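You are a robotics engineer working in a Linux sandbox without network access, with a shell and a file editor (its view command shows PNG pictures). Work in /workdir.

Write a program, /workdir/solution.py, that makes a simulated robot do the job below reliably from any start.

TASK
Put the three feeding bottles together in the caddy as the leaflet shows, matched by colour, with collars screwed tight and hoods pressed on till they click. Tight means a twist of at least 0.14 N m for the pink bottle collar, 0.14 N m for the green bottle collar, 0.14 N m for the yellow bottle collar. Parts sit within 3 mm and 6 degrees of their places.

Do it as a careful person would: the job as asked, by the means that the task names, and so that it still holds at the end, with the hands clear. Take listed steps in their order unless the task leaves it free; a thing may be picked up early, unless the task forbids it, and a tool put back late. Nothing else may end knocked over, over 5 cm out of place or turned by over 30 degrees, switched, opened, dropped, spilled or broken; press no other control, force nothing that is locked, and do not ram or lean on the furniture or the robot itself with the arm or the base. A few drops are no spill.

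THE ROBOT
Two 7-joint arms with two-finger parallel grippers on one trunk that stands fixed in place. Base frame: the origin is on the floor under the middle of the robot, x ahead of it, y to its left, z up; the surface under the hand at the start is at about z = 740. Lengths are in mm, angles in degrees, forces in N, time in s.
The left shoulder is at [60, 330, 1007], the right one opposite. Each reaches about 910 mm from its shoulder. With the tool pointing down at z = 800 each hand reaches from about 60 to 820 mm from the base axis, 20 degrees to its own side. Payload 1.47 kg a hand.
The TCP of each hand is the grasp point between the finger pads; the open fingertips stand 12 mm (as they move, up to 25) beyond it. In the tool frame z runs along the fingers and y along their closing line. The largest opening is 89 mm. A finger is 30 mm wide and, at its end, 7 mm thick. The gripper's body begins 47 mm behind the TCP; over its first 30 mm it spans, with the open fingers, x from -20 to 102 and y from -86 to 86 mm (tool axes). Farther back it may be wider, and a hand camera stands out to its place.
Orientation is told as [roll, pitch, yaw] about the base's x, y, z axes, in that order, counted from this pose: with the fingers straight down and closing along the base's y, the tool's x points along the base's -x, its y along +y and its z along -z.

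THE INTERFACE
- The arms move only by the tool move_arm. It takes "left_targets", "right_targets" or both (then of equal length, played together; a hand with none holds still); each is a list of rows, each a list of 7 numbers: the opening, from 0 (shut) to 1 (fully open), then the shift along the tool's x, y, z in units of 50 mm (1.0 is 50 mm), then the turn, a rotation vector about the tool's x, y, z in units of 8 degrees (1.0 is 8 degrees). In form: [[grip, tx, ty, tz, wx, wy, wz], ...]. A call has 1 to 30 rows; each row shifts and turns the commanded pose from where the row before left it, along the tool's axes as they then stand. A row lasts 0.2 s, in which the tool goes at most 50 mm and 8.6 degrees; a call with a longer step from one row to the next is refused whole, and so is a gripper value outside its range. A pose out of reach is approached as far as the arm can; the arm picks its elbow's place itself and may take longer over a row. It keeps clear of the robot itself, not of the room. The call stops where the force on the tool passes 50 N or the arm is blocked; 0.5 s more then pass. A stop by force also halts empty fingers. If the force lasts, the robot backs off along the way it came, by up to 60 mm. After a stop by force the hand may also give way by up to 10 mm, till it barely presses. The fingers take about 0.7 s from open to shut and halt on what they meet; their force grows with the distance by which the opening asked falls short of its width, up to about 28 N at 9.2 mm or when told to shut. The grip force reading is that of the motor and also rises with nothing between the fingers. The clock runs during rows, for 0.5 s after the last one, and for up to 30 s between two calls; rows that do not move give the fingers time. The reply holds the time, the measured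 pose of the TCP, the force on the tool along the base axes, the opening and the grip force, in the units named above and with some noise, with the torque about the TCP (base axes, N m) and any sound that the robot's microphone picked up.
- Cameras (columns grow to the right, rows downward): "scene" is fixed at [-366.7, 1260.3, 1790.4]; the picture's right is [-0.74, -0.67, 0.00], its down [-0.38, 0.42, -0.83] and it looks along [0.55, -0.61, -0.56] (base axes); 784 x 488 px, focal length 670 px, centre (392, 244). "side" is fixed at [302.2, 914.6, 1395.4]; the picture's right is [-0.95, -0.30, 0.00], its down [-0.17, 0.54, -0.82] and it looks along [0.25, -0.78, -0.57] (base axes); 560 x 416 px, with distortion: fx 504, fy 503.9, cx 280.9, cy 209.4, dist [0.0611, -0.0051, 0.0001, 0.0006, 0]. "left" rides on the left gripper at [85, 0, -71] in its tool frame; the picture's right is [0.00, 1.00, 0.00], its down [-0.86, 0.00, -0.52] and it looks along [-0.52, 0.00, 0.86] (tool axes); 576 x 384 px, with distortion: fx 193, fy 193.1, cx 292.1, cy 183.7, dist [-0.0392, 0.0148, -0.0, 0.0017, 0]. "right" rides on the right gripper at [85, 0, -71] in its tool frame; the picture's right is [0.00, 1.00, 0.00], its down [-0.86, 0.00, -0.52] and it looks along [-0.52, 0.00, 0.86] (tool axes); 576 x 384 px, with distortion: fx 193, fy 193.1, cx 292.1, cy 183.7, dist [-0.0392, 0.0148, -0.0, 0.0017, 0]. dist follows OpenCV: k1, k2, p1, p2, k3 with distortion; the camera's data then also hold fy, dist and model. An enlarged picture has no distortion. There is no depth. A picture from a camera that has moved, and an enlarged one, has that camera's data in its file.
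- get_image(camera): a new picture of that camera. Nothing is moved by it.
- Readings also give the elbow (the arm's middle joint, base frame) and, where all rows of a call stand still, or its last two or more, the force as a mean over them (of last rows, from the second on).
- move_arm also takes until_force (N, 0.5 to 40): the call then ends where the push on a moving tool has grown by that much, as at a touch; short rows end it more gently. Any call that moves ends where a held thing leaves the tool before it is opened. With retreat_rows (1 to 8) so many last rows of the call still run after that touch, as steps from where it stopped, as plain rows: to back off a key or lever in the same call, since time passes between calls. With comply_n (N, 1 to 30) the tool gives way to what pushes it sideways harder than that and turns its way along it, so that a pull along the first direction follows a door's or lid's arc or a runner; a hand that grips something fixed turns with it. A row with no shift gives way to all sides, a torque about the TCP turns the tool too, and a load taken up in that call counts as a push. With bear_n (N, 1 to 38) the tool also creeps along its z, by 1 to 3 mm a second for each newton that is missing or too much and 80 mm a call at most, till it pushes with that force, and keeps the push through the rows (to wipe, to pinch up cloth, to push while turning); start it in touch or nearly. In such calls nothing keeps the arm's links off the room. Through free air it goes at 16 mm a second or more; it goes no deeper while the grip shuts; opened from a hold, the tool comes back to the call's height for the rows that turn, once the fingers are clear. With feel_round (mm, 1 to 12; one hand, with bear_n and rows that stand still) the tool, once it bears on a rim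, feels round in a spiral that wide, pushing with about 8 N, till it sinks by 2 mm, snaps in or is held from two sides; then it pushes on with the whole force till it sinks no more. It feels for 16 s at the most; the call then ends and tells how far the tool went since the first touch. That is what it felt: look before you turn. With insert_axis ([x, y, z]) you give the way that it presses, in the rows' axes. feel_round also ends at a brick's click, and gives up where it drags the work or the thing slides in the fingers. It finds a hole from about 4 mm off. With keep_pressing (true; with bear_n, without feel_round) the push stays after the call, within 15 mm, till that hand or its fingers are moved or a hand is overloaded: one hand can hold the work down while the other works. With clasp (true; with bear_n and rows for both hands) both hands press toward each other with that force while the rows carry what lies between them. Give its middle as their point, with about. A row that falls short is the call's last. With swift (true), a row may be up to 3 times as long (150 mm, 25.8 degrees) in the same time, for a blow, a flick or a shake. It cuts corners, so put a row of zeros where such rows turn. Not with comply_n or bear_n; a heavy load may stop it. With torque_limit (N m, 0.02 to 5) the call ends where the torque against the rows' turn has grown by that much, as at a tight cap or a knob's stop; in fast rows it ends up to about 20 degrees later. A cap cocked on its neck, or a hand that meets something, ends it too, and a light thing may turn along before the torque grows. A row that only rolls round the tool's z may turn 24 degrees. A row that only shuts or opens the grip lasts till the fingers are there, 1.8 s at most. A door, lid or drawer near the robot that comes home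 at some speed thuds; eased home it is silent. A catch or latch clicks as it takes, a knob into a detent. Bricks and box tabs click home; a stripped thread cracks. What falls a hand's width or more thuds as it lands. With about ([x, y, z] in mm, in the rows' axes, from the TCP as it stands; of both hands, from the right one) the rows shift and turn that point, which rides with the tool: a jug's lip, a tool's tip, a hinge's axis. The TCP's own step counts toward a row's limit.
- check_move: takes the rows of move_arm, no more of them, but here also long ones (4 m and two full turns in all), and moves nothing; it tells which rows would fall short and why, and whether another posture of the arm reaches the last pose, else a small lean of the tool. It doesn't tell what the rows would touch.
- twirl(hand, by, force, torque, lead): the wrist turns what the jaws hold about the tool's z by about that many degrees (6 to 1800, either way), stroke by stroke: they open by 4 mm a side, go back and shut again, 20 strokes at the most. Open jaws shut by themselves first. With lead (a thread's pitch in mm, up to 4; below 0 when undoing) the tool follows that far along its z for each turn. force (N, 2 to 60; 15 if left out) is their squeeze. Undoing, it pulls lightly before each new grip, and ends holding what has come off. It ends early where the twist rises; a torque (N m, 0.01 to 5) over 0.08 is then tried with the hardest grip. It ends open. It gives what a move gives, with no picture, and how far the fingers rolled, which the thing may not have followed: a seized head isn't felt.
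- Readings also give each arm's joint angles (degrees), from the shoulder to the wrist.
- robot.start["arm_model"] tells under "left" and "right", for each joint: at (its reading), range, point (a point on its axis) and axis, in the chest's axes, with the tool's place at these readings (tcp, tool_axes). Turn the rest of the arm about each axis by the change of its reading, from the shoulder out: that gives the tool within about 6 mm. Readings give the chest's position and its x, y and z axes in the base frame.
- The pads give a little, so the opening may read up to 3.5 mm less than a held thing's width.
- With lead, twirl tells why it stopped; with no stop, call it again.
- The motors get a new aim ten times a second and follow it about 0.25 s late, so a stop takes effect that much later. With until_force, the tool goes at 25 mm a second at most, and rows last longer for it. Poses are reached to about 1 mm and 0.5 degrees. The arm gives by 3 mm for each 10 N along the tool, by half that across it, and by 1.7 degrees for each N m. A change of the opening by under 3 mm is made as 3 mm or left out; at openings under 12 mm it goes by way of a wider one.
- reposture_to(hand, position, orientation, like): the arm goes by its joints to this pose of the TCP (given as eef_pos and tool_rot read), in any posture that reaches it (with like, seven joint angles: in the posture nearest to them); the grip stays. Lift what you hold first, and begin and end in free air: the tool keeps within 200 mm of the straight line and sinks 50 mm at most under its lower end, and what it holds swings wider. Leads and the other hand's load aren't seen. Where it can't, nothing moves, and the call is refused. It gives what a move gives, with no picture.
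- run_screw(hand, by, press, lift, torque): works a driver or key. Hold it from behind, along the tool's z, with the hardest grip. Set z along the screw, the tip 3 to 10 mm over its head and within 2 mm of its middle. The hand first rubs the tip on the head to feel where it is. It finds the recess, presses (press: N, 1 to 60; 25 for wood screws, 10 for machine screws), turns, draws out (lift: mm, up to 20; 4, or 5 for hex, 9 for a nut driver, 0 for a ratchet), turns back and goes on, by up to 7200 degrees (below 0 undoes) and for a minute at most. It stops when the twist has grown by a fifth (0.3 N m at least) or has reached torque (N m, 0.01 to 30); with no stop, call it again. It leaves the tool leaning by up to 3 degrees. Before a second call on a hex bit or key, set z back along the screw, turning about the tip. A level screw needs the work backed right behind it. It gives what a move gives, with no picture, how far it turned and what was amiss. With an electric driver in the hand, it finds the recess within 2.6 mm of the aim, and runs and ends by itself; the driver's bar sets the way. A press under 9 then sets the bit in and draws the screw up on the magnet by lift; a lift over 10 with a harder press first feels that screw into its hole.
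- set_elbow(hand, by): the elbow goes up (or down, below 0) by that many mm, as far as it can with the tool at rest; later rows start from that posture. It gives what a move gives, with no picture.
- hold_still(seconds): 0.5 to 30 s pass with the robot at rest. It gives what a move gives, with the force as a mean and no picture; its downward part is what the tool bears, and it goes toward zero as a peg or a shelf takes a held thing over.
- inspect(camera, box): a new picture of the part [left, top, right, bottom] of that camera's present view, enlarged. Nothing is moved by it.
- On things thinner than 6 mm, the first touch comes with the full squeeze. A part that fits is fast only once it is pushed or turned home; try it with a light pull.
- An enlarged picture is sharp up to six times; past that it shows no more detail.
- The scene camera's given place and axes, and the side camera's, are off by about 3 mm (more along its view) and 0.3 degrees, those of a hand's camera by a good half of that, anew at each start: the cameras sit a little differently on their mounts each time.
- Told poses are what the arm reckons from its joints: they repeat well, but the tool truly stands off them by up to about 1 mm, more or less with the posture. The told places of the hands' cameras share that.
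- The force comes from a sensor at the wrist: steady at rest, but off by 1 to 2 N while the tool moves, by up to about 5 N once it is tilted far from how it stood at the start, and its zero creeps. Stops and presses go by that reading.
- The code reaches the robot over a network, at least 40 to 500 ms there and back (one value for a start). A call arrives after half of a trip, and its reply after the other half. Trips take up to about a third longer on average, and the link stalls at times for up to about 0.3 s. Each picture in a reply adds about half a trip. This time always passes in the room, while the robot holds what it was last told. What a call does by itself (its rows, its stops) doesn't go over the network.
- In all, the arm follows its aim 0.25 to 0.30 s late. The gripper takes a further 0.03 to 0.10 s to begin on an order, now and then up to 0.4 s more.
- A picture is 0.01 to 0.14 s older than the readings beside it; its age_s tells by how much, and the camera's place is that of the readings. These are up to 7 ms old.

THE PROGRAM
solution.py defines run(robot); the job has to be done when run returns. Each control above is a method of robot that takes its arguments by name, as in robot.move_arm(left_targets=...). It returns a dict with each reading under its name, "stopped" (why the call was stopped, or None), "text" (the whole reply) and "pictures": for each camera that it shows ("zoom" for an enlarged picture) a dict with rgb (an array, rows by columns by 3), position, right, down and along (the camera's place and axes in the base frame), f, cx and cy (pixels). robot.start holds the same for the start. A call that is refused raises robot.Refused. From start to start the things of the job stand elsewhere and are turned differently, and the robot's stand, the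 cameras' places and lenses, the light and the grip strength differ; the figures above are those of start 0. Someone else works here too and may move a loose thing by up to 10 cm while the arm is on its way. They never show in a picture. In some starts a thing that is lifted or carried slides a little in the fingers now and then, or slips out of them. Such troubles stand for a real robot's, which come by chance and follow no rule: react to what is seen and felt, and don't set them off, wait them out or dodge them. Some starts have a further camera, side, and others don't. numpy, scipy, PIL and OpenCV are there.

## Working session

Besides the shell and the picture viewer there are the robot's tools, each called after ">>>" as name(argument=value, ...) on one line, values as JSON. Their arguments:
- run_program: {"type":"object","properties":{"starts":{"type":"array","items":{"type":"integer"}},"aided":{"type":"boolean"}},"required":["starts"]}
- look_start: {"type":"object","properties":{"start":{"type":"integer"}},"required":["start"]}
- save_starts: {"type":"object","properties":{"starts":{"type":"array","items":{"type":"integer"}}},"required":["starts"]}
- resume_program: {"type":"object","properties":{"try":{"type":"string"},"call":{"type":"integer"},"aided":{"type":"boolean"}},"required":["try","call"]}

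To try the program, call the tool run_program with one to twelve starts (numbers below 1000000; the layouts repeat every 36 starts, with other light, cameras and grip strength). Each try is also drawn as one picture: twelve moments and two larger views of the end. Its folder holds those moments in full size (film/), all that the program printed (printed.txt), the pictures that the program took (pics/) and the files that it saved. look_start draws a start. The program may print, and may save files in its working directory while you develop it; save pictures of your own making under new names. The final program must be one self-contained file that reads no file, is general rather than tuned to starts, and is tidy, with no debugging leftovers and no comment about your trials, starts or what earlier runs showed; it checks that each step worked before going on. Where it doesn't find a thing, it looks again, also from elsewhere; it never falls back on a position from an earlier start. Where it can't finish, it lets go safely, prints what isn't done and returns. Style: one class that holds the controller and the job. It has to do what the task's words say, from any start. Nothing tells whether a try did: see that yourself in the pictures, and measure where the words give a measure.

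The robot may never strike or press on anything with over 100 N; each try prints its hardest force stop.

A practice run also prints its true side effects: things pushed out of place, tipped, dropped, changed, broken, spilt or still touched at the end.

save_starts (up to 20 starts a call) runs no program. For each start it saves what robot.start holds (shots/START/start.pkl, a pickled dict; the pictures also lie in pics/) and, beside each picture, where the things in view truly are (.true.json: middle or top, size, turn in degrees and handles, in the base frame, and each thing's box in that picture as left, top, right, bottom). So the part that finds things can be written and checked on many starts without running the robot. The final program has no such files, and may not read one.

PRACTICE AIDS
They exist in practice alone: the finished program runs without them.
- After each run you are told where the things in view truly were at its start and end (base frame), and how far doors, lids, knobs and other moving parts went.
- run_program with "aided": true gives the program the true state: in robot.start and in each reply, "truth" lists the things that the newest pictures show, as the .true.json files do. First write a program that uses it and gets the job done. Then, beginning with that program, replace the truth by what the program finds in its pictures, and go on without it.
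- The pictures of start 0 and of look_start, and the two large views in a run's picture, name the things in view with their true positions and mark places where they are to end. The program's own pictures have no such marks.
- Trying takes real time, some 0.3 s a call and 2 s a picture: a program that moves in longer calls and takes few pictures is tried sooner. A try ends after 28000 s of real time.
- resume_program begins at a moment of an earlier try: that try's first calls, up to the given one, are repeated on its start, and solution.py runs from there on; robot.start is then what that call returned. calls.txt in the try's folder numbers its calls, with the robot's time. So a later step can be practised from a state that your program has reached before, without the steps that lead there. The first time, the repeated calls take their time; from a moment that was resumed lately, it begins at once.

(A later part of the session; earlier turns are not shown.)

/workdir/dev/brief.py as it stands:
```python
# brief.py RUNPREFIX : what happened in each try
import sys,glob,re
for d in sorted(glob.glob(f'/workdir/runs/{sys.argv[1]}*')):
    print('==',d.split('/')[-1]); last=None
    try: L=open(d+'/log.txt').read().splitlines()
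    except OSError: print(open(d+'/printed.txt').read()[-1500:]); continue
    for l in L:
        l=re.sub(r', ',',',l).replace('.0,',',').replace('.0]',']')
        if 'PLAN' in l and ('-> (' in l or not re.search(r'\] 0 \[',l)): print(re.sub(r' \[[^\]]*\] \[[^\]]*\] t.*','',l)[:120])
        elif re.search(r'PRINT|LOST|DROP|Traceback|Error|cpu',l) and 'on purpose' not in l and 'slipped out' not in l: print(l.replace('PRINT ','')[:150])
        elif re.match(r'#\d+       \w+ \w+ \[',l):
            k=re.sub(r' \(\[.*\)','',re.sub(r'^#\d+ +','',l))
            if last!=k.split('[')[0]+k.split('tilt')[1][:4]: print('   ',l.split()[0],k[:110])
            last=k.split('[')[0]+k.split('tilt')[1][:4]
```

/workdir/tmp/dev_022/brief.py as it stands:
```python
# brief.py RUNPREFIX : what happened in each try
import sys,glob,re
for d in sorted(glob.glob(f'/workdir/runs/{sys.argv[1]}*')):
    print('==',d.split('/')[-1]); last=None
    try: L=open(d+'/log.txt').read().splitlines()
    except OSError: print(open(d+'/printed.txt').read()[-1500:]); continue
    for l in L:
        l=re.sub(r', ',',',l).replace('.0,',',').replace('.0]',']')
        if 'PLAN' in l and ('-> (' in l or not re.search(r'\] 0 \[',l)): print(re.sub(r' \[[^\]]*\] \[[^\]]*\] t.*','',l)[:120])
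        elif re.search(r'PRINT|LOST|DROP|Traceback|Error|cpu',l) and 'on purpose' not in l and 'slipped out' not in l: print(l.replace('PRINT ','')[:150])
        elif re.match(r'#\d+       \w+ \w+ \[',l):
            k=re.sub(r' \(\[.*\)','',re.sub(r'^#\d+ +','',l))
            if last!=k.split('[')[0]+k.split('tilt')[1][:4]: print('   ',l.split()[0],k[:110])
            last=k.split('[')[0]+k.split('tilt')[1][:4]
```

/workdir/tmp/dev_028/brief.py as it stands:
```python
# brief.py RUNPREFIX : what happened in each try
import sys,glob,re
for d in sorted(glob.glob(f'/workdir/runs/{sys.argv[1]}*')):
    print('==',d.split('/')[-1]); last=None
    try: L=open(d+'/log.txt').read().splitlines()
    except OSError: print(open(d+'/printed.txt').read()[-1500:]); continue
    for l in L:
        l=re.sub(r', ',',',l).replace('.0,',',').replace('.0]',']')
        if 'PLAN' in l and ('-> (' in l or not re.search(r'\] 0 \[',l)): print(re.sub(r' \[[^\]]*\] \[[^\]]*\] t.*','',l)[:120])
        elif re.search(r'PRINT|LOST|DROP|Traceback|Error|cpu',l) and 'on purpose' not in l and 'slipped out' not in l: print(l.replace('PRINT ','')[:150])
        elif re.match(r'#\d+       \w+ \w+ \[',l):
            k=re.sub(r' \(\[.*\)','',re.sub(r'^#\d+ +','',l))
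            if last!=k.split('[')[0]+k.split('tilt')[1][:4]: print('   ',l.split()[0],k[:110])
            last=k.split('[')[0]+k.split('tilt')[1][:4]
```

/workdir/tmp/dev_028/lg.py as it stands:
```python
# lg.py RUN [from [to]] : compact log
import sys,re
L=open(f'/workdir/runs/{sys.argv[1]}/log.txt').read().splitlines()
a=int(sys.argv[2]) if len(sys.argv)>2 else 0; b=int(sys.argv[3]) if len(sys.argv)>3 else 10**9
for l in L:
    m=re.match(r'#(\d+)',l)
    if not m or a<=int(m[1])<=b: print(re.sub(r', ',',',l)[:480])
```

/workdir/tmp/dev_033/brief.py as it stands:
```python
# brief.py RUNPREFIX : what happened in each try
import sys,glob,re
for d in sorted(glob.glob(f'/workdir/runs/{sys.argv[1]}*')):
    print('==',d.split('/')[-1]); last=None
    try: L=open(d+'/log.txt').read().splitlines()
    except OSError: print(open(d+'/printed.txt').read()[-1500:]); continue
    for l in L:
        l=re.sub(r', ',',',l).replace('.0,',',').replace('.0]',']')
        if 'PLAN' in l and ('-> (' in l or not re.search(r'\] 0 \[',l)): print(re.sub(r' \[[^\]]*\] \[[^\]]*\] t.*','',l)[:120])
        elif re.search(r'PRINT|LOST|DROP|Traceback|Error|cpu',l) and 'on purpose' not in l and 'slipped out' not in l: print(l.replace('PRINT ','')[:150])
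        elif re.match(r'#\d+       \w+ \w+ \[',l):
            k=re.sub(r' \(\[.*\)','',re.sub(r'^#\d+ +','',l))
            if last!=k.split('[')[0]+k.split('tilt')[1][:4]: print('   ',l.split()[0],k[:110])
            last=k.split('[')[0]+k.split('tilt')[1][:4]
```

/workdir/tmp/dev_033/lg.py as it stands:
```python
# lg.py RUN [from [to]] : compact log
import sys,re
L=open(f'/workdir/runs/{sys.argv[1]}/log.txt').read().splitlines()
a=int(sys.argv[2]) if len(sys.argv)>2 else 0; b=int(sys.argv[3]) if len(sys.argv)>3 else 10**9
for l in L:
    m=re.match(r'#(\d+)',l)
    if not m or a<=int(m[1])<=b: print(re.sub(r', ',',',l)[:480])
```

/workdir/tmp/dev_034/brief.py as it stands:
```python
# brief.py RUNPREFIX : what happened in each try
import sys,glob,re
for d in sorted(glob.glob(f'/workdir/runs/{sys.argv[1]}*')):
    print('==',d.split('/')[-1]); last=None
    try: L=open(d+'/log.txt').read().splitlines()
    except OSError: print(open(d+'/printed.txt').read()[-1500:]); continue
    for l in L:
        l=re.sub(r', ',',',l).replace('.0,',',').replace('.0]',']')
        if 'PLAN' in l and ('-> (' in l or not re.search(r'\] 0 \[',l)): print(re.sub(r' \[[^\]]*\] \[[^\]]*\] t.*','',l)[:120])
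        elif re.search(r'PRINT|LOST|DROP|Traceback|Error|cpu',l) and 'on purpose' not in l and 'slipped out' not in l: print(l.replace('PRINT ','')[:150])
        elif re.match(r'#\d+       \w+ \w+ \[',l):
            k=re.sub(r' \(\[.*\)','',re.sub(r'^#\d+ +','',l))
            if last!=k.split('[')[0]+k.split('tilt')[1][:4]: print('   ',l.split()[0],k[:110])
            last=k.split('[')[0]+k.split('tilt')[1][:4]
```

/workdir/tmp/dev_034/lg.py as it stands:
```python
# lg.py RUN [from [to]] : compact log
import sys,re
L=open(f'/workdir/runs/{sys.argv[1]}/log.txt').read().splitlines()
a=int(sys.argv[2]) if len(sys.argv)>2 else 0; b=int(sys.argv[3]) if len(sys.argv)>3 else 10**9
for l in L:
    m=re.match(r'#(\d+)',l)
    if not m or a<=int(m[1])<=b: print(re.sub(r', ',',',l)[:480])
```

>>> run_program(starts=[217,221,222,223,224,225,226,228,229,230,231,232])

```text
start 217: the program ran to its end; ended at 1112 s after 551 calls; force stops 0; side effects: bot teat1 on the floor; picture: runs/034_start217/film.png
truly, at the start (base frame, mm): bottle caddy middle [579.0, 44.0, 755.0], turned 96.0 degrees; pink feeding bottle middle [709.0, 356.0, 800.0], turned -8.0 degrees; vent tube middle [456.0, 64.0, 773.0], turned 44.0 degrees; teat middle [730.0, -385.0, 761.0], turned 73.0 degrees; green feeding bottle middle [713.0, 168.0, 800.0], turned -112.0 degrees; vent tube middle [776.0, -126.0, 773.0], turned 58.0 degrees; teat middle [757.0, 14.0, 761.0], turned 115.0 degrees; yellow feeding bottle middle [742.0, 271.0, 800.0], turned -150.0 degrees; vent tube middle [691.0, 89.0, 773.0], turned -163.0 degrees; teat middle [565.0, -197.0, 761.0], turned -82.0 degrees; pink bottle collar middle [501.0, -209.0, 750.0], turned -177.0 degrees; pink bottle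 hood middle [565.0, 414.0, 765.0], turned 121.0 degrees; green bottle collar middle [503.0, -396.0, 750.0], turned -41.0 degrees; green bottle hood middle [602.0, 288.0, 765.0], turned -70.0 degrees; yellow bottle collar middle [426.0, -82.0, 750.0], turned 45.0 degrees; yellow bottle hood middle [437.0, 264.0, 765.0], turned 82.0 degrees
truly, at the end (base frame, mm): bottle caddy middle [579.0, 44.0, 755.0], turned 96.0 degrees; pink feeding bottle middle [589.0, -51.0, 806.0], turned -31.0 degrees; vent tube middle [589.0, -50.0, 850.0], turned 12.0 degrees; teat middle [589.0, -50.0, 890.0], turned 103.0 degrees; green feeding bottle middle [579.0, 44.0, 806.0], turned -143.0 degrees; vent tube middle [579.0, 44.0, 850.0], turned 78.0 degrees; teat middle [439.0, 60.0, 11.0], turned 161.0 degrees; yellow feeding bottle middle [570.0, 138.0, 806.0], turned -166.0 degrees; vent tube middle [570.0, 137.0, 850.0], turned -163.0 degrees; teat middle [579.0, 44.0, 890.0], turned -63.0 degrees; pink bottle collar middle [501.0, -209.0, 750.0], turned -177.0 degrees; pink bottle hood middle [565.0, 414.0, 765.0], turned 121.0 degrees; green bottle collar middle [503.0, -396.0, 750.0], turned -41.0 degrees; green bottle hood middle [602.0, 288.0, 765.0], turned -70.0 degrees; yellow bottle collar middle [426.0, -82.0, 750.0], turned 44.0 degrees; yellow bottle hood middle [437.0, 264.0, 765.0], turned 82.0 degrees
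Setback: a part has slipped out of the fingers
Setback: a teat is not where it was
Setback: a part has slipped out of the fingers
Setback: no teat is in sight and within reach
Setback: no teat is in sight and within reach
Setback: no teat is in sight and within reach
Setback: no teat is in sight and within reach
Setback: no teat is in sight and within reach
Setback: no teat is in sight and within reach
Setback: no teat is in sight and within reach
Setback: no teat is in sight and within reach
Setback: no teat is in sight and within reach
Setback: no teat is in sight and within reach
Not done: the teat of the yellow bottle, the collar of the pink bottle, the collar of the green bottle, the collar of the yellow bottle, the hood of the pink bottle, the hood of the green bottle, the hood of the yellow bottle

start 221: the program ran to its end; ended at 1087 s after 575 calls; force stops 0; side effects: none; picture: runs/034_start221/film.png
truly, at the start (base frame, mm): bottle caddy middle [614.0, 142.0, 755.0], turned -92.0 degrees; pink feeding bottle middle [733.0, 463.0, 800.0], turned -83.0 degrees; vent tube middle [518.0, 253.0, 773.0], turned 52.0 degrees; teat middle [583.0, -53.0, 761.0], turned -123.0 degrees; green feeding bottle middle [727.0, 246.0, 800.0], turned 147.0 degrees; vent tube middle [700.0, 35.0, 780.0], turned -18.0 degrees; teat middle [547.0, -161.0, 761.0], turned 54.0 degrees; yellow feeding bottle middle [790.0, 369.0, 800.0], turned -93.0 degrees; vent tube middle [768.0, 118.0, 773.0], turned 116.0 degrees; teat middle [778.0, -215.0, 761.0], turned 2.0 degrees; pink bottle collar middle [489.0, -16.0, 750.0], turned 165.0 degrees; pink bottle hood middle [475.0, 474.0, 765.0], turned -93.0 degrees; green bottle collar middle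 [427.0, -276.0, 750.0], turned 127.0 degrees; green bottle hood middle [581.0, 379.0, 765.0], turned 51.0 degrees; yellow bottle collar middle [460.0, 101.0, 750.0], turned 41.0 degrees; yellow bottle hood middle [453.0, 350.0, 765.0], turned -147.0 degrees
truly, at the end (base frame, mm): bottle caddy middle [619.0, 141.0, 755.0], turned -93.0 degrees; pink feeding bottle middle [623.0, 236.0, 806.0], turned -145.0 degrees; vent tube middle [624.0, 236.0, 850.0], turned 90.0 degrees; teat middle [615.0, 46.0, 890.0], turned -133.0 degrees; green feeding bottle middle [619.0, 141.0, 806.0], turned 123.0 degrees; vent tube middle [615.0, 46.0, 850.0], turned -51.0 degrees; teat middle [623.0, 236.0, 890.0], turned 83.0 degrees; yellow feeding bottle middle [615.0, 46.0, 806.0], turned -154.0 degrees; vent tube middle [618.0, 141.0, 850.0], turned 107.0 degrees; teat middle [619.0, 141.0, 890.0], turned 45.0 degrees; pink bottle collar middle [623.0, 236.0, 865.0], turned -178.0 degrees; pink bottle hood middle [623.0, 236.0, 893.0], turned -121.0 degrees; green bottle collar middle [619.0, 141.0, 865.0], turned 155.0 degrees; green bottle hood middle [619.0, 141.0, 893.0], turned 27.0 degrees; yellow bottle collar middle [615.0, 46.0, 865.0], turned 27.0 degrees; yellow bottle hood middle [615.0, 46.0, 893.0], turned -177.0 degrees
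Setback: a teat is not where it was
All three bottles are put together.

start 222: the program ran to its end; ended at 981 s after 599 calls; force stops 0; side effects: none; picture: runs/034_start222/film.png
truly, at the start (base frame, mm): bottle caddy middle [529.0, 120.0, 755.0], turned -90.0 degrees; pink feeding bottle middle [779.0, 424.0, 800.0], turned -15.0 degrees; vent tube middle [625.0, 103.0, 773.0], turned 110.0 degrees; teat middle [761.0, -152.0, 761.0], turned 148.0 degrees; green feeding bottle middle [709.0, 127.0, 800.0], turned -120.0 degrees; vent tube middle [405.0, 112.0, 773.0], turned -20.0 degrees; teat middle [633.0, 40.0, 761.0], turned -13.0 degrees; yellow feeding bottle middle [641.0, 285.0, 800.0], turned 67.0 degrees; vent tube middle [529.0, -86.0, 773.0], turned -14.0 degrees; teat middle [525.0, -290.0, 761.0], turned -16.0 degrees; pink bottle collar middle [519.0, -212.0, 750.0], turned -79.0 degrees; pink bottle hood middle [543.0, 403.0, 765.0], turned 151.0 degrees; green bottle collar middle [410.0, -263.0, 750.0], turned 131.0 degrees; green bottle hood middle [434.0, 194.0, 765.0], turned 11.0 degrees; yellow bottle collar middle [423.0, -77.0, 750.0], turned -51.0 degrees; yellow bottle hood middle [441.0, 308.0, 765.0], turned -151.0 degrees
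truly, at the end (base frame, mm): bottle caddy middle [532.0, 120.0, 755.0], turned -90.0 degrees; pink feeding bottle middle [533.0, 215.0, 806.0], turned -48.0 degrees; vent tube middle [532.0, 120.0, 850.0], turned 99.0 degrees; teat middle [532.0, 24.0, 890.0], turned 152.0 degrees; green feeding bottle middle [532.0, 120.0, 806.0], turned -144.0 degrees; vent tube middle [532.0, 24.0, 850.0], turned -55.0 degrees; teat middle [533.0, 215.0, 890.0], turned 81.0 degrees; yellow feeding bottle middle [532.0, 24.0, 806.0], turned 28.0 degrees; vent tube middle [533.0, 215.0, 850.0], turned 0.0 degrees; teat middle [532.0, 120.0, 890.0], turned 10.0 degrees; pink bottle collar middle [533.0, 215.0, 865.0], turned -55.0 degrees; pink bottle hood middle [533.0, 215.0, 893.0], turned 128.0 degrees; green bottle collar middle [532.0, 120.0, 865.0], turned 147.0 degrees; green bottle hood middle [532.0, 120.0, 893.0], turned -90.0 degrees; yellow bottle collar middle [532.0, 24.0, 865.0], turned -48.0 degrees; yellow bottle hood middle [532.0, 24.0, 893.0], turned 179.0 degrees
Setback: a part has slipped out of the fingers
All three bottles are put together.

start 223: the program ran to its end; ended at 840 s after 546 calls; force stops 0; side effects: none; picture: runs/034_start223/film.png
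truly, at the start (base frame, mm): bottle caddy middle [452.0, 15.0, 755.0], turned -87.0 degrees; pink feeding bottle middle [693.0, 367.0, 800.0], turned 120.0 degrees; vent tube middle [332.0, -142.0, 773.0], turned 128.0 degrees; teat middle [600.0, 50.0, 761.0], turned -35.0 degrees; green feeding bottle middle [598.0, 223.0, 800.0], turned 165.0 degrees; vent tube middle [430.0, -376.0, 773.0], turned -148.0 degrees; teat middle [589.0, -45.0, 761.0], turned 70.0 degrees; yellow feeding bottle middle [694.0, 184.0, 800.0], turned -19.0 degrees; vent tube middle [694.0, -61.0, 773.0], turned 72.0 degrees; teat middle [567.0, -375.0, 761.0], turned 39.0 degrees; pink bottle collar middle [339.0, -292.0, 750.0], turned -25.0 degrees; pink bottle hood middle [438.0, 386.0, 765.0], turned 1.0 degrees; green bottle collar middle [480.0, -288.0, 750.0], turned 65.0 degrees; green bottle hood middle [494.0, 223.0, 765.0], turned -124.0 degrees; yellow bottle collar middle [475.0, -181.0, 750.0], turned 179.0 degrees; yellow bottle hood middle [360.0, 204.0, 765.0], turned -81.0 degrees
truly, at the end (base frame, mm): bottle caddy middle [454.0, 15.0, 755.0], turned -87.0 degrees; pink feeding bottle middle [449.0, 110.0, 806.0], turned 71.0 degrees; vent tube middle [459.0, -79.0, 850.0], turned 123.0 degrees; teat middle [459.0, -79.0, 890.0], turned -74.0 degrees; green feeding bottle middle [454.0, 15.0, 806.0], turned 88.0 degrees; vent tube middle [453.0, 15.0, 850.0], turned -122.0 degrees; teat middle [453.0, 15.0, 890.0], turned 41.0 degrees; yellow feeding bottle middle [459.0, -79.0, 806.0], turned -67.0 degrees; vent tube middle [449.0, 110.0, 850.0], turned 80.0 degrees; teat middle [449.0, 110.0, 890.0], turned 30.0 degrees; pink bottle collar middle [449.0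, 110.0, 865.0], turned -6.0 degrees; pink bottle hood middle [449.0, 110.0, 893.0], turned -37.0 degrees; green bottle collar middle [454.0, 15.0, 865.0], turned 23.0 degrees; green bottle hood middle [454.0, 15.0, 893.0], turned -179.0 degrees; yellow bottle collar middle [459.0, -79.0, 865.0], turned -108.0 degrees; yellow bottle hood middle [459.0, -79.0, 893.0], turned -109.0 degrees
All three bottles are put together.

start 224: the program ran to its end; ended at 1188 s after 582 calls; force stops 0; side effects: none; picture: runs/034_start224/film.png
truly, at the start (base frame, mm): bottle caddy middle [588.0, -13.0, 755.0], turned 13.0 degrees; pink feeding bottle middle [720.0, 328.0, 800.0], turned 169.0 degrees; vent tube middle [809.0, -39.0, 773.0], turned -117.0 degrees; teat middle [668.0, -198.0, 761.0], turned -92.0 degrees; green feeding bottle middle [700.0, 109.0, 800.0], turned 150.0 degrees; vent tube middle [478.0, -457.0, 773.0], turned -29.0 degrees; teat middle [466.0, -126.0, 761.0], turned 92.0 degrees; yellow feeding bottle middle [785.0, 150.0, 800.0], turned -101.0 degrees; vent tube middle [846.0, -221.0, 773.0], turned 125.0 degrees; teat middle [775.0, -381.0, 761.0], turned 88.0 degrees; pink bottle collar middle [620.0, -325.0, 750.0], turned -136.0 degrees; pink bottle hood middle [572.0, 345.0, 765.0], turned 47.0 degrees; green bottle collar middle [506.0, -341.0, 750.0], turned -38.0 degrees; green bottle hood middle [539.0, 169.0, 765.0], turned 156.0 degrees; yellow bottle collar middle [561.0, -164.0, 750.0], turned 175.0 degrees; yellow bottle hood middle [480.0, 279.0, 765.0], turned 146.0 degrees
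truly, at the end (base frame, mm): bottle caddy middle [593.0, -13.0, 755.0], turned 13.0 degrees; pink feeding bottle middle [501.0, -35.0, 806.0], turned 116.0 degrees; vent tube middle [501.0, -36.0, 850.0], turned -118.0 degrees; teat middle [501.0, -36.0, 890.0], turned -89.0 degrees; green feeding bottle middle [593.0, -14.0, 806.0], turned 120.0 degrees; vent tube middle [594.0, -13.0, 850.0], turned 2.0 degrees; teat middle [594.0, -13.0, 890.0], turned 120.0 degrees; yellow feeding bottle middle [686.0, 9.0, 806.0], turned -122.0 degrees; vent tube middle [687.0, 9.0, 850.0], turned 122.0 degrees; teat middle [687.0, 9.0, 890.0], turned 52.0 degrees; pink bottle collar middle [501.0, -35.0, 865.0], turned -76.0 degrees; pink bottle hood middle [501.0, -35.0, 893.0], turned 6.0 degrees; green bottle collar middle [593.0, -14.0, 865.0], turned -18.0 degrees; green bottle hood middle [593.0, -14.0, 893.0], turned 136.0 degrees; yellow bottle collar middle [686.0, 9.0, 865.0], turned 171.0 degrees; yellow bottle hood middle [686.0, 9.0, 893.0], turned 126.0 degrees
All three bottles are put together.

start 225: the program ran to its end; ended at 846 s after 546 calls; force stops 0; side effects: none; picture: runs/034_start225/film.png
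truly, at the start (base frame, mm): bottle caddy middle [542.0, 72.0, 755.0], turned -87.0 degrees; pink feeding bottle middle [669.0, 516.0, 800.0], turned -177.0 degrees; vent tube middle [421.0, -85.0, 773.0], turned 24.0 degrees; teat middle [679.0, 7.0, 761.0], turned 137.0 degrees; green feeding bottle middle [651.0, 186.0, 800.0], turned -128.0 degrees; vent tube middle [658.0, -97.0, 773.0], turned 77.0 degrees; teat middle [745.0, 19.0, 761.0], turned -19.0 degrees; yellow feeding bottle middle [687.0, 301.0, 800.0], turned 121.0 degrees; vent tube middle [750.0, -262.0, 773.0], turned 115.0 degrees; teat middle [476.0, -278.0, 761.0], turned -17.0 degrees; pink bottle collar middle [580.0, -295.0, 750.0], turned 81.0 degrees; pink bottle hood middle [684.0, 411.0, 765.0], turned 68.0 degrees; green bottle collar middle [474.0, -387.0, 750.0], turned 124.0 degrees; green bottle hood middle [540.0, 259.0, 765.0], turned -166.0 degrees; yellow bottle collar middle [509.0, -155.0, 750.0], turned -76.0 degrees; yellow bottle hood middle [497.0, 356.0, 765.0], turned -151.0 degrees
truly, at the end (base frame, mm): bottle caddy middle [545.0, 73.0, 755.0], turned -87.0 degrees; pink feeding bottle middle [540.0, 168.0, 806.0], turned 117.0 degrees; vent tube middle [550.0, -23.0, 850.0], turned 12.0 degrees; teat middle [545.0, 71.0, 890.0], turned 124.0 degrees; green feeding bottle middle [545.0, 72.0, 806.0], turned -154.0 degrees; vent tube middle [545.0, 71.0, 850.0], turned 110.0 degrees; teat middle [540.0, 168.0, 890.0], turned -18.0 degrees; yellow feeding bottle middle [551.0, -23.0, 806.0], turned 76.0 degrees; vent tube middle [540.0, 167.0, 850.0], turned 144.0 degrees; teat middle [550.0, -24.0, 890.0], turned -3.0 degrees; pink bottle collar middle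 [540.0, 168.0, 865.0], turned 107.0 degrees; pink bottle hood middle [540.0, 168.0, 893.0], turned 42.0 degrees; green bottle collar middle [545.0, 72.0, 865.0], turned 160.0 degrees; green bottle hood middle [545.0, 72.0, 893.0], turned 84.0 degrees; yellow bottle collar middle [551.0, -23.0, 865.0], turned -80.0 degrees; yellow bottle hood middle [551.0, -23.0, 893.0], turned 170.0 degrees
All three bottles are put together.

start 226: the program ran to its end; ended at 924 s after 573 calls; force stops 0; side effects: none; picture: runs/034_start226/film.png
truly, at the start (base frame, mm): bottle caddy middle [538.0, -37.0, 755.0], turned -80.0 degrees; pink feeding bottle middle [713.0, 229.0, 800.0], turned -98.0 degrees; vent tube middle [372.0, -4.0, 773.0], turned -167.0 degrees; teat middle [725.0, -115.0, 761.0], turned 158.0 degrees; green feeding bottle middle [682.0, -15.0, 800.0], turned 149.0 degrees; vent tube middle [658.0, -443.0, 773.0], turned -152.0 degrees; teat middle [540.0, -416.0, 761.0], turned -8.0 degrees; yellow feeding bottle middle [590.0, 159.0, 800.0], turned -96.0 degrees; vent tube middle [712.0, -282.0, 773.0], turned -86.0 degrees; teat middle [405.0, -215.0, 761.0], turned 171.0 degrees; pink bottle collar middle [419.0, -387.0, 750.0], turned -21.0 degrees; pink bottle hood middle [616.0, 268.0, 765.0], turned -85.0 degrees; green bottle collar middle [433.0, -477.0, 750.0], turned 179.0 degrees; green bottle hood middle [515.0, 174.0, 765.0], turned -91.0 degrees; yellow bottle collar middle [509.0, -282.0, 750.0], turned -66.0 degrees; yellow bottle hood middle [436.0, 229.0, 765.0], turned 160.0 degrees
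truly, at the end (base frame, mm): bottle caddy middle [541.0, -35.0, 755.0], turned -80.0 degrees; pink feeding bottle middle [525.0, 58.0, 806.0], turned -138.0 degrees; vent tube middle [558.0, -128.0, 850.0], turned 164.0 degrees; teat middle [558.0, -129.0, 890.0], turned 149.0 degrees; green feeding bottle middle [541.0, -35.0, 806.0], turned 158.0 degrees; vent tube middle [525.0, 58.0, 850.0], turned -119.0 degrees; teat middle [541.0, -36.0, 890.0], turned 23.0 degrees; yellow feeding bottle middle [557.0, -128.0, 806.0], turned -139.0 degrees; vent tube middle [541.0, -35.0, 850.0], turned -78.0 degrees; teat middle [525.0, 58.0, 890.0], turned 180.0 degrees; pink bottle collar middle [525.0, 58.0, 865.0], turned 9.0 degrees; pink bottle hood middle [525.0, 58.0, 893.0], turned -109.0 degrees; green bottle collar middle [541.0, -35.0, 865.0], turned -141.0 degrees; green bottle hood middle [541.0, -35.0, 893.0], turned -113.0 degrees; yellow bottle collar middle [557.0, -128.0, 865.0], turned -98.0 degrees; yellow bottle hood middle [557.0, -128.0, 893.0], turned 126.0 degrees
Setback: the fingers have met something beside a hood
All three bottles are put together.

start 228: the program ran to its end; ended at 896 s after 571 calls; force stops 0; side effects: none; picture: runs/034_start228/film.png
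truly, at the start (base frame, mm): bottle caddy middle [480.0, 150.0, 755.0], turned -90.0 degrees; pink feeding bottle middle [577.0, 442.0, 800.0], turned -95.0 degrees; vent tube middle [580.0, 111.0, 773.0], turned -43.0 degrees; teat middle [659.0, -228.0, 761.0], turned -148.0 degrees; green feeding bottle middle [598.0, 248.0, 800.0], turned -171.0 degrees; vent tube middle [354.0, -34.0, 773.0], turned 94.0 degrees; teat middle [757.0, -60.0, 761.0], turned 88.0 degrees; yellow feeding bottle middle [679.0, 332.0, 800.0], turned -21.0 degrees; vent tube middle [500.0, -214.0, 773.0], turned -20.0 degrees; teat middle [671.0, -60.0, 761.0], turned -48.0 degrees; pink bottle collar middle [328.0, -126.0, 750.0], turned -148.0 degrees; pink bottle hood middle [470.0, 461.0, 765.0], turned -175.0 degrees; green bottle collar middle [420.0, -248.0, 750.0], turned -44.0 degrees; green bottle hood middle [425.0, 338.0, 765.0], turned -17.0 degrees; yellow bottle collar middle [508.0, -54.0, 750.0], turned -77.0 degrees; yellow bottle hood middle [332.0, 423.0, 765.0], turned 171.0 degrees
truly, at the end (base frame, mm): bottle caddy middle [483.0, 150.0, 755.0], turned -90.0 degrees; pink feeding bottle middle [483.0, 245.0, 806.0], turned -162.0 degrees; vent tube middle [483.0, 245.0, 850.0], turned -43.0 degrees; teat middle [482.0, 56.0, 890.0], turned -127.0 degrees; green feeding bottle middle [483.0, 149.0, 806.0], turned 157.0 degrees; vent tube middle [484.0, 149.0, 850.0], turned 105.0 degrees; teat middle [483.0, 244.0, 890.0], turned 111.0 degrees; yellow feeding bottle middle [483.0, 55.0, 806.0], turned -69.0 degrees; vent tube middle [483.0, 56.0, 850.0], turned -12.0 degrees; teat middle [484.0, 149.0, 890.0], turned -31.0 degrees; pink bottle collar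 middle [483.0, 245.0, 865.0], turned -107.0 degrees; pink bottle hood middle [483.0, 245.0, 893.0], turned 155.0 degrees; green bottle collar middle [483.0, 149.0, 865.0], turned -12.0 degrees; green bottle hood middle [483.0, 149.0, 893.0], turned -117.0 degrees; yellow bottle collar middle [483.0, 55.0, 865.0], turned -98.0 degrees; yellow bottle hood middle [483.0, 55.0, 893.0], turned 119.0 degrees
All three bottles are put together.

start 229: the program ran to its end; ended at 1507 s after 789 calls; force stops 0; side effects: none; picture: runs/034_start229/film.png
truly, at the start (base frame, mm): bottle caddy middle [490.0, 78.0, 755.0], turned -2.0 degrees; pink feeding bottle middle [600.0, 398.0, 800.0], turned 176.0 degrees; vent tube middle [619.0, -160.0, 773.0], turned -18.0 degrees; teat middle [623.0, -23.0, 761.0], turned -9.0 degrees; green feeding bottle middle [520.0, 208.0, 800.0], turned -121.0 degrees; vent tube middle [351.0, -278.0, 773.0], turned -165.0 degrees; teat middle [386.0, -122.0, 761.0], turned 130.0 degrees; yellow feeding bottle middle [510.0, 319.0, 800.0], turned 34.0 degrees; vent tube middle [435.0, -312.0, 773.0], turned 150.0 degrees; teat middle [498.0, -126.0, 761.0], turned 164.0 degrees; pink bottle collar middle [292.0, -179.0, 750.0], turned -114.0 degrees; pink bottle hood middle [372.0, 405.0, 765.0], turned -15.0 degrees; green bottle collar middle [398.0, -396.0, 750.0], turned 53.0 degrees; green bottle hood middle [430.0, 198.0, 765.0], turned 144.0 degrees; yellow bottle collar middle [447.0, -48.0, 750.0], turned -175.0 degrees; yellow bottle hood middle [344.0, 291.0, 765.0], turned 12.0 degrees
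truly, at the end (base frame, mm): bottle caddy middle [497.0, 76.0, 755.0], turned -2.0 degrees; pink feeding bottle middle [402.0, 79.0, 806.0], turned 112.0 degrees; vent tube middle [592.0, 72.0, 850.0], turned 68.0 degrees; teat middle [402.0, 78.0, 890.0], turned 37.0 degrees; green feeding bottle middle [497.0, 75.0, 806.0], turned -142.0 degrees; vent tube middle [497.0, 75.0, 850.0], turned -138.0 degrees; teat middle [497.0, 75.0, 890.0], turned 137.0 degrees; yellow feeding bottle middle [592.0, 72.0, 806.0], turned -5.0 degrees; vent tube middle [402.0, 79.0, 850.0], turned 173.0 degrees; teat middle [591.0, 73.0, 890.0], turned 122.0 degrees; pink bottle collar middle [402.0, 79.0, 865.0], turned -103.0 degrees; pink bottle hood middle [402.0, 79.0, 893.0], turned -63.0 degrees; green bottle collar middle [497.0, 75.0, 865.0], turned 100.0 degrees; green bottle hood middle [497.0, 75.0, 893.0], turned 131.0 degrees; yellow bottle collar middle [592.0, 72.0, 865.0], turned -169.0 degrees; yellow bottle hood middle [592.0, 72.0, 893.0], turned -16.0 degrees
Setback: a tube is not where it was
Setback: the fingers have not got the tube
Setback: the fingers have not got the tube
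Setback: the fingers have not got the tube
Setback: a collar is not where it was
All three bottles are put together.

start 230: the program ran to its end; ended at 883 s after 573 calls; force stops 0; side effects: none; picture: runs/034_start230/film.png
truly, at the start (base frame, mm): bottle caddy middle [446.0, 122.0, 755.0], turned -75.0 degrees; pink feeding bottle middle [552.0, 457.0, 800.0], turned -161.0 degrees; vent tube middle [574.0, 74.0, 773.0], turned -84.0 degrees; teat middle [388.0, -105.0, 761.0], turned -111.0 degrees; green feeding bottle middle [593.0, 164.0, 800.0], turned -109.0 degrees; vent tube middle [390.0, -327.0, 773.0], turned -96.0 degrees; teat middle [690.0, -105.0, 761.0], turned -87.0 degrees; yellow feeding bottle middle [621.0, 312.0, 800.0], turned -120.0 degrees; vent tube middle [455.0, -91.0, 773.0], turned 130.0 degrees; teat middle [363.0, -241.0, 761.0], turned -81.0 degrees; pink bottle collar middle [312.0, -135.0, 750.0], turned -82.0 degrees; pink bottle hood middle [326.0, 530.0, 765.0], turned 74.0 degrees; green bottle collar middle [429.0, -222.0, 750.0], turned 90.0 degrees; green bottle hood middle [449.0, 325.0, 765.0], turned 62.0 degrees; yellow bottle collar middle [308.0, 75.0, 750.0], turned -44.0 degrees; yellow bottle hood middle [370.0, 432.0, 765.0], turned -21.0 degrees
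truly, at the end (base frame, mm): bottle caddy middle [448.0, 123.0, 755.0], turned -75.0 degrees; pink feeding bottle middle [424.0, 214.0, 806.0], turned 154.0 degrees; vent tube middle [473.0, 31.0, 850.0], turned -83.0 degrees; teat middle [449.0, 123.0, 890.0], turned -109.0 degrees; green feeding bottle middle [448.0, 122.0, 806.0], turned -139.0 degrees; vent tube middle [448.0, 123.0, 850.0], turned -63.0 degrees; teat middle [424.0, 215.0, 890.0], turned -48.0 degrees; yellow feeding bottle middle [473.0, 31.0, 806.0], turned -173.0 degrees; vent tube middle [424.0, 215.0, 850.0], turned 147.0 degrees; teat middle [472.0, 31.0, 890.0], turned -70.0 degrees; pink bottle collar middle [424.0, 214.0, 865.0], turned -52.0 degrees; pink bottle hood middle [424.0, 214.0, 893.0], turned 20.0 degrees; green bottle collar middle [448.0, 122.0, 865.0], turned 105.0 degrees; green bottle hood middle [448.0, 122.0, 893.0], turned 80.0 degrees; yellow bottle collar middle [473.0, 31.0, 865.0], turned -79.0 degrees; yellow bottle hood middle [473.0, 31.0, 893.0], turned -76.0 degrees
Setback: a teat is not where it was
All three bottles are put together.

start 231: the program ran to its end; ended at 1131 s after 640 calls; force stops 0; side effects: none; picture: runs/034_start231/film.png
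truly, at the start (base frame, mm): bottle caddy middle [536.0, 119.0, 755.0], turned 94.0 degrees; pink feeding bottle middle [743.0, 484.0, 800.0], turned 11.0 degrees; vent tube middle [412.0, -129.0, 773.0], turned -3.0 degrees; teat middle [686.0, 36.0, 761.0], turned 117.0 degrees; green feeding bottle middle [764.0, 244.0, 800.0], turned -111.0 degrees; vent tube middle [590.0, -323.0, 773.0], turned 103.0 degrees; teat middle [706.0, 154.0, 761.0], turned -11.0 degrees; yellow feeding bottle middle [668.0, 283.0, 800.0], turned 18.0 degrees; vent tube middle [600.0, -84.0, 773.0], turned -129.0 degrees; teat middle [436.0, -53.0, 761.0], turned 41.0 degrees; pink bottle collar middle [615.0, -223.0, 750.0], turned 16.0 degrees; pink bottle hood middle [678.0, 409.0, 765.0], turned 175.0 degrees; green bottle collar middle [497.0, -177.0, 750.0], turned 63.0 degrees; green bottle hood middle [578.0, 319.0, 765.0], turned 104.0 degrees; yellow bottle collar middle [524.0, -79.0, 750.0], turned -79.0 degrees; yellow bottle hood middle [440.0, 314.0, 765.0], turned -176.0 degrees
truly, at the end (base frame, mm): bottle caddy middle [539.0, 121.0, 755.0], turned 94.0 degrees; pink feeding bottle middle [546.0, 26.0, 806.0], turned -54.0 degrees; vent tube middle [532.0, 214.0, 850.0], turned 13.0 degrees; teat middle [538.0, 121.0, 890.0], turned 130.0 degrees; green feeding bottle middle [538.0, 120.0, 806.0], turned -157.0 degrees; vent tube middle [538.0, 121.0, 850.0], turned -21.0 degrees; teat middle [546.0, 26.0, 890.0], turned -48.0 degrees; yellow feeding bottle middle [532.0, 215.0, 806.0], turned -15.0 degrees; vent tube middle [546.0, 26.0, 850.0], turned -136.0 degrees; teat middle [532.0, 214.0, 890.0], turned 42.0 degrees; pink bottle collar middle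 [546.0, 26.0, 865.0], turned 24.0 degrees; pink bottle hood middle [546.0, 26.0, 893.0], turned 136.0 degrees; green bottle collar middle [538.0, 120.0, 865.0], turned 74.0 degrees; green bottle hood middle [538.0, 120.0, 893.0], turned 51.0 degrees; yellow bottle collar middle [532.0, 215.0, 865.0], turned -46.0 degrees; yellow bottle hood middle [532.0, 215.0, 893.0], turned 173.0 degrees
Setback: a tube is not where it was
All three bottles are put together.

start 232: the program ran to its end; ended at 1024 s after 619 calls; force stops 0; side effects: none; picture: runs/034_start232/film.png
truly, at the start (base frame, mm): bottle caddy middle [538.0, 112.0, 755.0], turned -93.0 degrees; pink feeding bottle middle [747.0, 440.0, 800.0], turned 121.0 degrees; vent tube middle [649.0, 166.0, 773.0], turned 136.0 degrees; teat middle [443.0, 246.0, 761.0], turned 112.0 degrees; green feeding bottle middle [644.0, 313.0, 800.0], turned 7.0 degrees; vent tube middle [429.0, 95.0, 773.0], turned -1.0 degrees; teat middle [486.0, -165.0, 761.0], turned 12.0 degrees; yellow feeding bottle middle [654.0, 416.0, 800.0], turned 18.0 degrees; vent tube middle [545.0, -68.0, 773.0], turned -121.0 degrees; teat middle [732.0, -128.0, 761.0], turned 110.0 degrees; pink bottle collar middle [410.0, -152.0, 750.0], turned -58.0 degrees; pink bottle hood middle [546.0, 493.0, 765.0], turned 110.0 degrees; green bottle collar middle [486.0, -301.0, 750.0], turned -174.0 degrees; green bottle hood middle [507.0, 407.0, 765.0], turned 0.0 degrees; yellow bottle collar middle [446.0, -6.0, 750.0], turned -85.0 degrees; yellow bottle hood middle [386.0, 318.0, 765.0], turned -5.0 degrees
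truly, at the end (base frame, mm): bottle caddy middle [542.0, 111.0, 755.0], turned -93.0 degrees; pink feeding bottle middle [547.0, 205.0, 806.0], turned 67.0 degrees; vent tube middle [542.0, 111.0, 850.0], turned 109.0 degrees; teat middle [542.0, 110.0, 890.0], turned 72.0 degrees; green feeding bottle middle [543.0, 110.0, 806.0], turned -63.0 degrees; vent tube middle [538.0, 15.0, 850.0], turned -26.0 degrees; teat middle [538.0, 16.0, 890.0], turned 15.0 degrees; yellow feeding bottle middle [538.0, 16.0, 806.0], turned -8.0 degrees; vent tube middle [548.0, 206.0, 850.0], turned -113.0 degrees; teat middle [547.0, 206.0, 890.0], turned 139.0 degrees; pink bottle collar middle [547.0, 205.0, 865.0], turned -26.0 degrees; pink bottle hood middle [547.0, 205.0, 893.0], turned 78.0 degrees; green bottle collar middle [543.0, 110.0, 865.0], turned -152.0 degrees; green bottle hood middle [543.0, 110.0, 893.0], turned -35.0 degrees; yellow bottle collar middle [538.0, 16.0, 865.0], turned 28.0 degrees; yellow bottle hood middle [538.0, 16.0, 893.0], turned -38.0 degrees
Setback: a teat is not where it was
All three bottles are put together.
```

```bash
cd /workdir && python dev/brief.py 034_start217 | head -24; python dev/brief.py 034_start229; python dev/brief.py 034_start222;  python dev/brief.py 034_start226; python dev/brief.py 034_start231
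```

```text
== 034_start217
#204 LOST teat foot [757.6,14.1,939.7] from [756.6,14,774.4] t 317.60
    #226 teat yellow [683,8,758] tilt 108 to 36
#227 PLAN teat yellow -> ([591,-319,758],109) right 120 112.67 [683.1,8.2,758.5] 108
    #262 teat yellow [589,-320,758] tilt 109 to 89
#263 PLAN teat yellow -> ([576,-301,753],42) right 90 82.83 [589.3,-319.6,758.5] 109
#304 Setback: a teat is not where it was
#335 LOST teat foot [575.4,-221.1,938.3] from [577.2,-220.3,773.8] t 584.00
#358 Setback: no teat is in sight and within reach
#379 Setback: no teat is in sight and within reach
#400 Setback: no teat is in sight and within reach
#422 Setback: no teat is in sight and within reach
#443 Setback: no teat is in sight and within reach
#464 Setback: no teat is in sight and within reach
#485 Setback: no teat is in sight and within reach
#506 Setback: no teat is in sight and within reach
#528 Setback: no teat is in sight and within reach
#549 Setback: no teat is in sight and within reach
#551 Not done: the teat of the yellow bottle,the collar of the pink bottle,the collar of the green bottle,the collar of the yellow bottle,the hood of 
#551 cpu 371.64
== 034_start229
    #23 bottle yellow [511,319,740] tilt 0 to 0
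#97 Setback: a tube is not where it was
    #119 teat yellow [391,-124,746] tilt 4 to -34
    #119 tube blue [612,-199,788] tilt 128 to -95
#163 PLAN tube blue -> ([417,-313,744],73) right -90 125.01 [612.4,-198.7,787.7] 128
    #200 tube blue [414,-305,744] tilt 73 to 118
#201 PLAN tube blue -> yellow left -26 26.74 [413.6,-305.1,743.8] 73
#208 Setback: the fingers have not got the tube
#232 PLAN tube blue -> yellow left -30 27.62 [413.9,-305.6,743.8] 73
#240 Setback: the fingers have not got the tube
#264 PLAN tube blue -> yellow left -34 28.26 [413.1,-304.7,743.8] 73
#271 Setback: the fingers have not got the tube
#296 PLAN tube blue -> yellow right 55 28.41 [411.9,-305.6,743.8] 73
#633 Setback: a collar is not where it was
#789 All three bottles are put together.
#789 cpu 256.59
== 034_start222
#599 All three bottles are put together.
#599 cpu 86.45
== 034_start226
#459 Setback: the fingers have met something beside a hood
#573 All three bottles are put together.
#573 cpu 73.60
== 034_start231
#135 Setback: a tube is not where it was
    #159 tube blue [568,-280,788] tilt 128 to 113
#160 PLAN tube blue -> ([684,313,744],73) left -73 61.73 [568.5,-280.5,787.7] 128
    #197 tube blue [680,298,744] tilt 73 to -102
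#198 PLAN tube blue -> green left 55 27.19 [680.4,297.8,743.8] 73
#640 All three bottles are put together.
#640 cpu 110.64
```

```bash
cd /workdir && python dev/lg.py 034_start217 196 206 | cut -c1-170; python tmp/mv.py 034_start217 202 205 332 336;  python dev/lg.py 034_start217 326 336 | cut -c1-170; python dev/lg.py 034_start229 201 304 | grep -v "check_slot\|repost\|now\|rack\|leaf\|SURV" | cut -c1-170; python tmp/mv.py 034_start229 205 209; grep -n -i "slip\|LOST" runs/034_start222/log.txt | cut -c1-150; python dev/looks.py 034_start229 203 207 239 270
```

```text
#196 PLAN teat yellow -> yellow left 26 16.35 [757.2,14.7,740.0] 0 [20.1,-16.5,-39.3] [24.3,-9.2,-20.7] t 305.00
#198   pick teat yellow [757.2,13.3,740.0] d 1.34 0.95 979
#202   pick teat yellow [757.3,13.7,740.0] d 0.42 0.90 851
#203 width 21.60 9.50 [-0.3,0.5,0.4]
#204    >> ['heard: thud','stopped in row 5 (left hand): the held thing left the tool; the commanded pose is now the measured one']
#204 LOST teat foot [757.6,14.1,939.7] from [756.6,14.0,774.4] t 317.60
#204 PRINT Setback: a part has slipped out of the fingers
203 l 1 ask 21.0 t 315.6 o 21.6 g 9.5 [756.2, 13.7, 775.0] [0.1, -0.3, -0.2] 
204 l 5 ask 21.0 t 317.6 o 21.3 g 0.0 [756.9, 14.7, 974.7] [-0.4, 0.0, -0.7] stopped in row 5 (left hand): the held t
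205 l 1 ask 70.0 t 318.8 o 70.0 g 0.0 [756.7, 14.6, 974.9] [0.2, -0.4, -0.8] 

332 r 6 ask 48.0 t 581.2 o 48.4 g 0.0 [577.2, -220.3, 773.8] [0.0, 0.0, 0.4] 
334 r 1 ask 21.0 t 582.4 o 22.1 g 10.0 [577.0, -220.4, 773.9] [0.0, -0.1, 0.5] 
335 r 5 ask 21.0 t 584.0 o 20.4 g 0.0 [576.7, -220.7, 972.2] [0.4, -0.2, -0.4] stopped in row 5 (right hand): the held 
336 r 1 ask 70.0 t 585.3 o 70.0 g 0.1 [576.8, -220.7, 972.4] [0.2, -0.4, 0.5] 

#326 rack 0.66 [700.0,-170.0,0.0] 0
#326 leaf 0.54 [866.0,-12.0,0.0] 2
#326 SURVEY t 560.80 7 of 7
#326   check_slot teat yellow [588.0,-49.8,869.5] d 1.50 0.86 7901
#326   check_slot teat yellow [579.3,43.8,869.5] d 0.43 0.85 9048
#326   check_slot tube blue [570.3,136.8,817.0] d 0.81 0.89 7222
#327 PLAN teat yellow -> yellow right 15 7.50 [575.6,-221.5,740.0] 0 [14.7,3.1,11.9] [11.1,10.1,42.5] t 560.80
#329   pick teat yellow [575.8,-220.4,740.0] d 1.14 0.95 975
#333   pick teat yellow [575.5,-220.7,740.0] d 0.44 0.92 915
#334 width 22.10 10.00 [0.5,0.1,0.0]
#335    >> ['heard: thud','stopped in row 5 (right hand): the held thing left the tool; the commanded pose is now the measured one']
#335 LOST teat foot [575.4,-221.1,938.3] from [577.2,-220.3,773.8] t 584.00
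#335 PRINT Setback: a part has slipped out of the fingers
#336    >> ['heard: thud']
#201 PLAN tube blue -> yellow left -26 26.74 [413.6,-305.1,743.8] 73 [22.1,-41.5,-62.0] [21.6,14.5,-146.1] t 395.90
#203   rests tube 73 118 0.94 [(0.59,0,0),(0.94,73,118),(0.86,128,118),(0.69,180,45)] (None,None)
#203   pick tube blue [416.2,-308.8,743.8] d 4.49 0.94 1040
#207   pick tube blue [416.4,-308.6,743.8] d 0.35 0.95 2086
#208 width 36.00 28.10 [-0.9,0.3,-0.1]
#208 PRINT Setback: the fingers have not got the tube
#231       tube blue [414.0,-306.0,744.0] tilt 73 to 117 ([(0.43,0),(0.72,73),(0.64,127),(0.58,180)],0.73,72)
#232 PLAN tube blue -> yellow left -30 27.62 [413.9,-305.6,743.8] 73 [19.6,-38.3,-62.9] [24.9,16.7,-146.1] t 481.10
#234   rests tube 73 117 0.94 [(0.57,0,0),(0.94,73,118),(0.86,128,118),(0.68,180,45)] (None,None)
#234   pick tube blue [416.1,-309.6,743.8] d 4.70 0.94 1004
#238   pick tube blue [416.3,-309.2,743.8] d 0.50 0.93 2047
#240 width 36.00 28.10 [-0.8,-1.1,0.4]
#240 PRINT Setback: the fingers have not got the tube
#263       tube blue [413.0,-305.0,744.0] tilt 73 to 117 ([(0.47,0),(0.77,73),(0.65,128),(0.65,180)],0.78,72)
#264 PLAN tube blue -> yellow left -34 28.26 [413.1,-304.7,743.8] 73 [18.0,-34.6,-62.5] [28.2,19.0,-146.1] t 560.40
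#266   rests tube 73 117 0.94 [(0.56,0,0),(0.94,73,118),(0.83,128,118),(0.66,180,45)] (None,None)
#266   pick tube blue [415.8,-310.1,743.8] d 6.07 0.94 1008
#270   pick tube blue [416.0,-309.5,743.8] d 0.56 0.93 2011
#271 width 35.50 27.90 [-0.1,0.7,-0.7]
#271 PRINT Setback: the fingers have not got the tube
#295       tube blue [412.0,-306.0,744.0] tilt 73 to 117 ([(0.34,0),(0.71,73),(0.59,128),(0.59,180)],0.71,72)
#296 PLAN tube blue -> yellow right 55 28.41 [411.9,-305.6,743.8] 73 [8.2,-16.0,117.2] [43.6,33.5,37.5] t 635.10
#298   rests tube 73 117 0.94 [(0.66,0,0),(0.94,73,118),(0.77,128,-62),(0.87,180,45)] (None,None)
#298   pick tube blue [410.9,-304.0,743.8] d 2.22 0.94 1162
#302   pick tube blue [410.9,-303.4,743.8] d 0.63 0.92 2440
#303 width 17.50 27.80 [0.3,0.4,0.6]
205 l 9 ask 44.0 t 433.6 o 43.5 g 0.1 [377.6, -238.2, 813.2] [-0.3, 0.2, -0.1] 
206 l 6 ask 44.0 t 436.1 o 43.5 g 0.0 [378.9, -237.7, 770.0] [0.1, 0.1, -0.2] 
208 l 1 ask 0.0 t 437.9 o 36.0 g 28.1 [378.8, -237.5, 770.0] [-0.1, 0.0, -0.2] 
209 l 1 ask 70.0 t 439.3 o 69.5 g 0.1 [378.8, -237.6, 770.0] [0.0, 0.0, -0.2] 

72:#153 PRINT Setback: a part has slipped out of the fingersTraceback (most recent call last):
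  File "/workdir/dev/looks.py", line 19, in <module>
    im,v=view_of(Ls[0])
                 ~~^^^
IndexError: list index out of range
```

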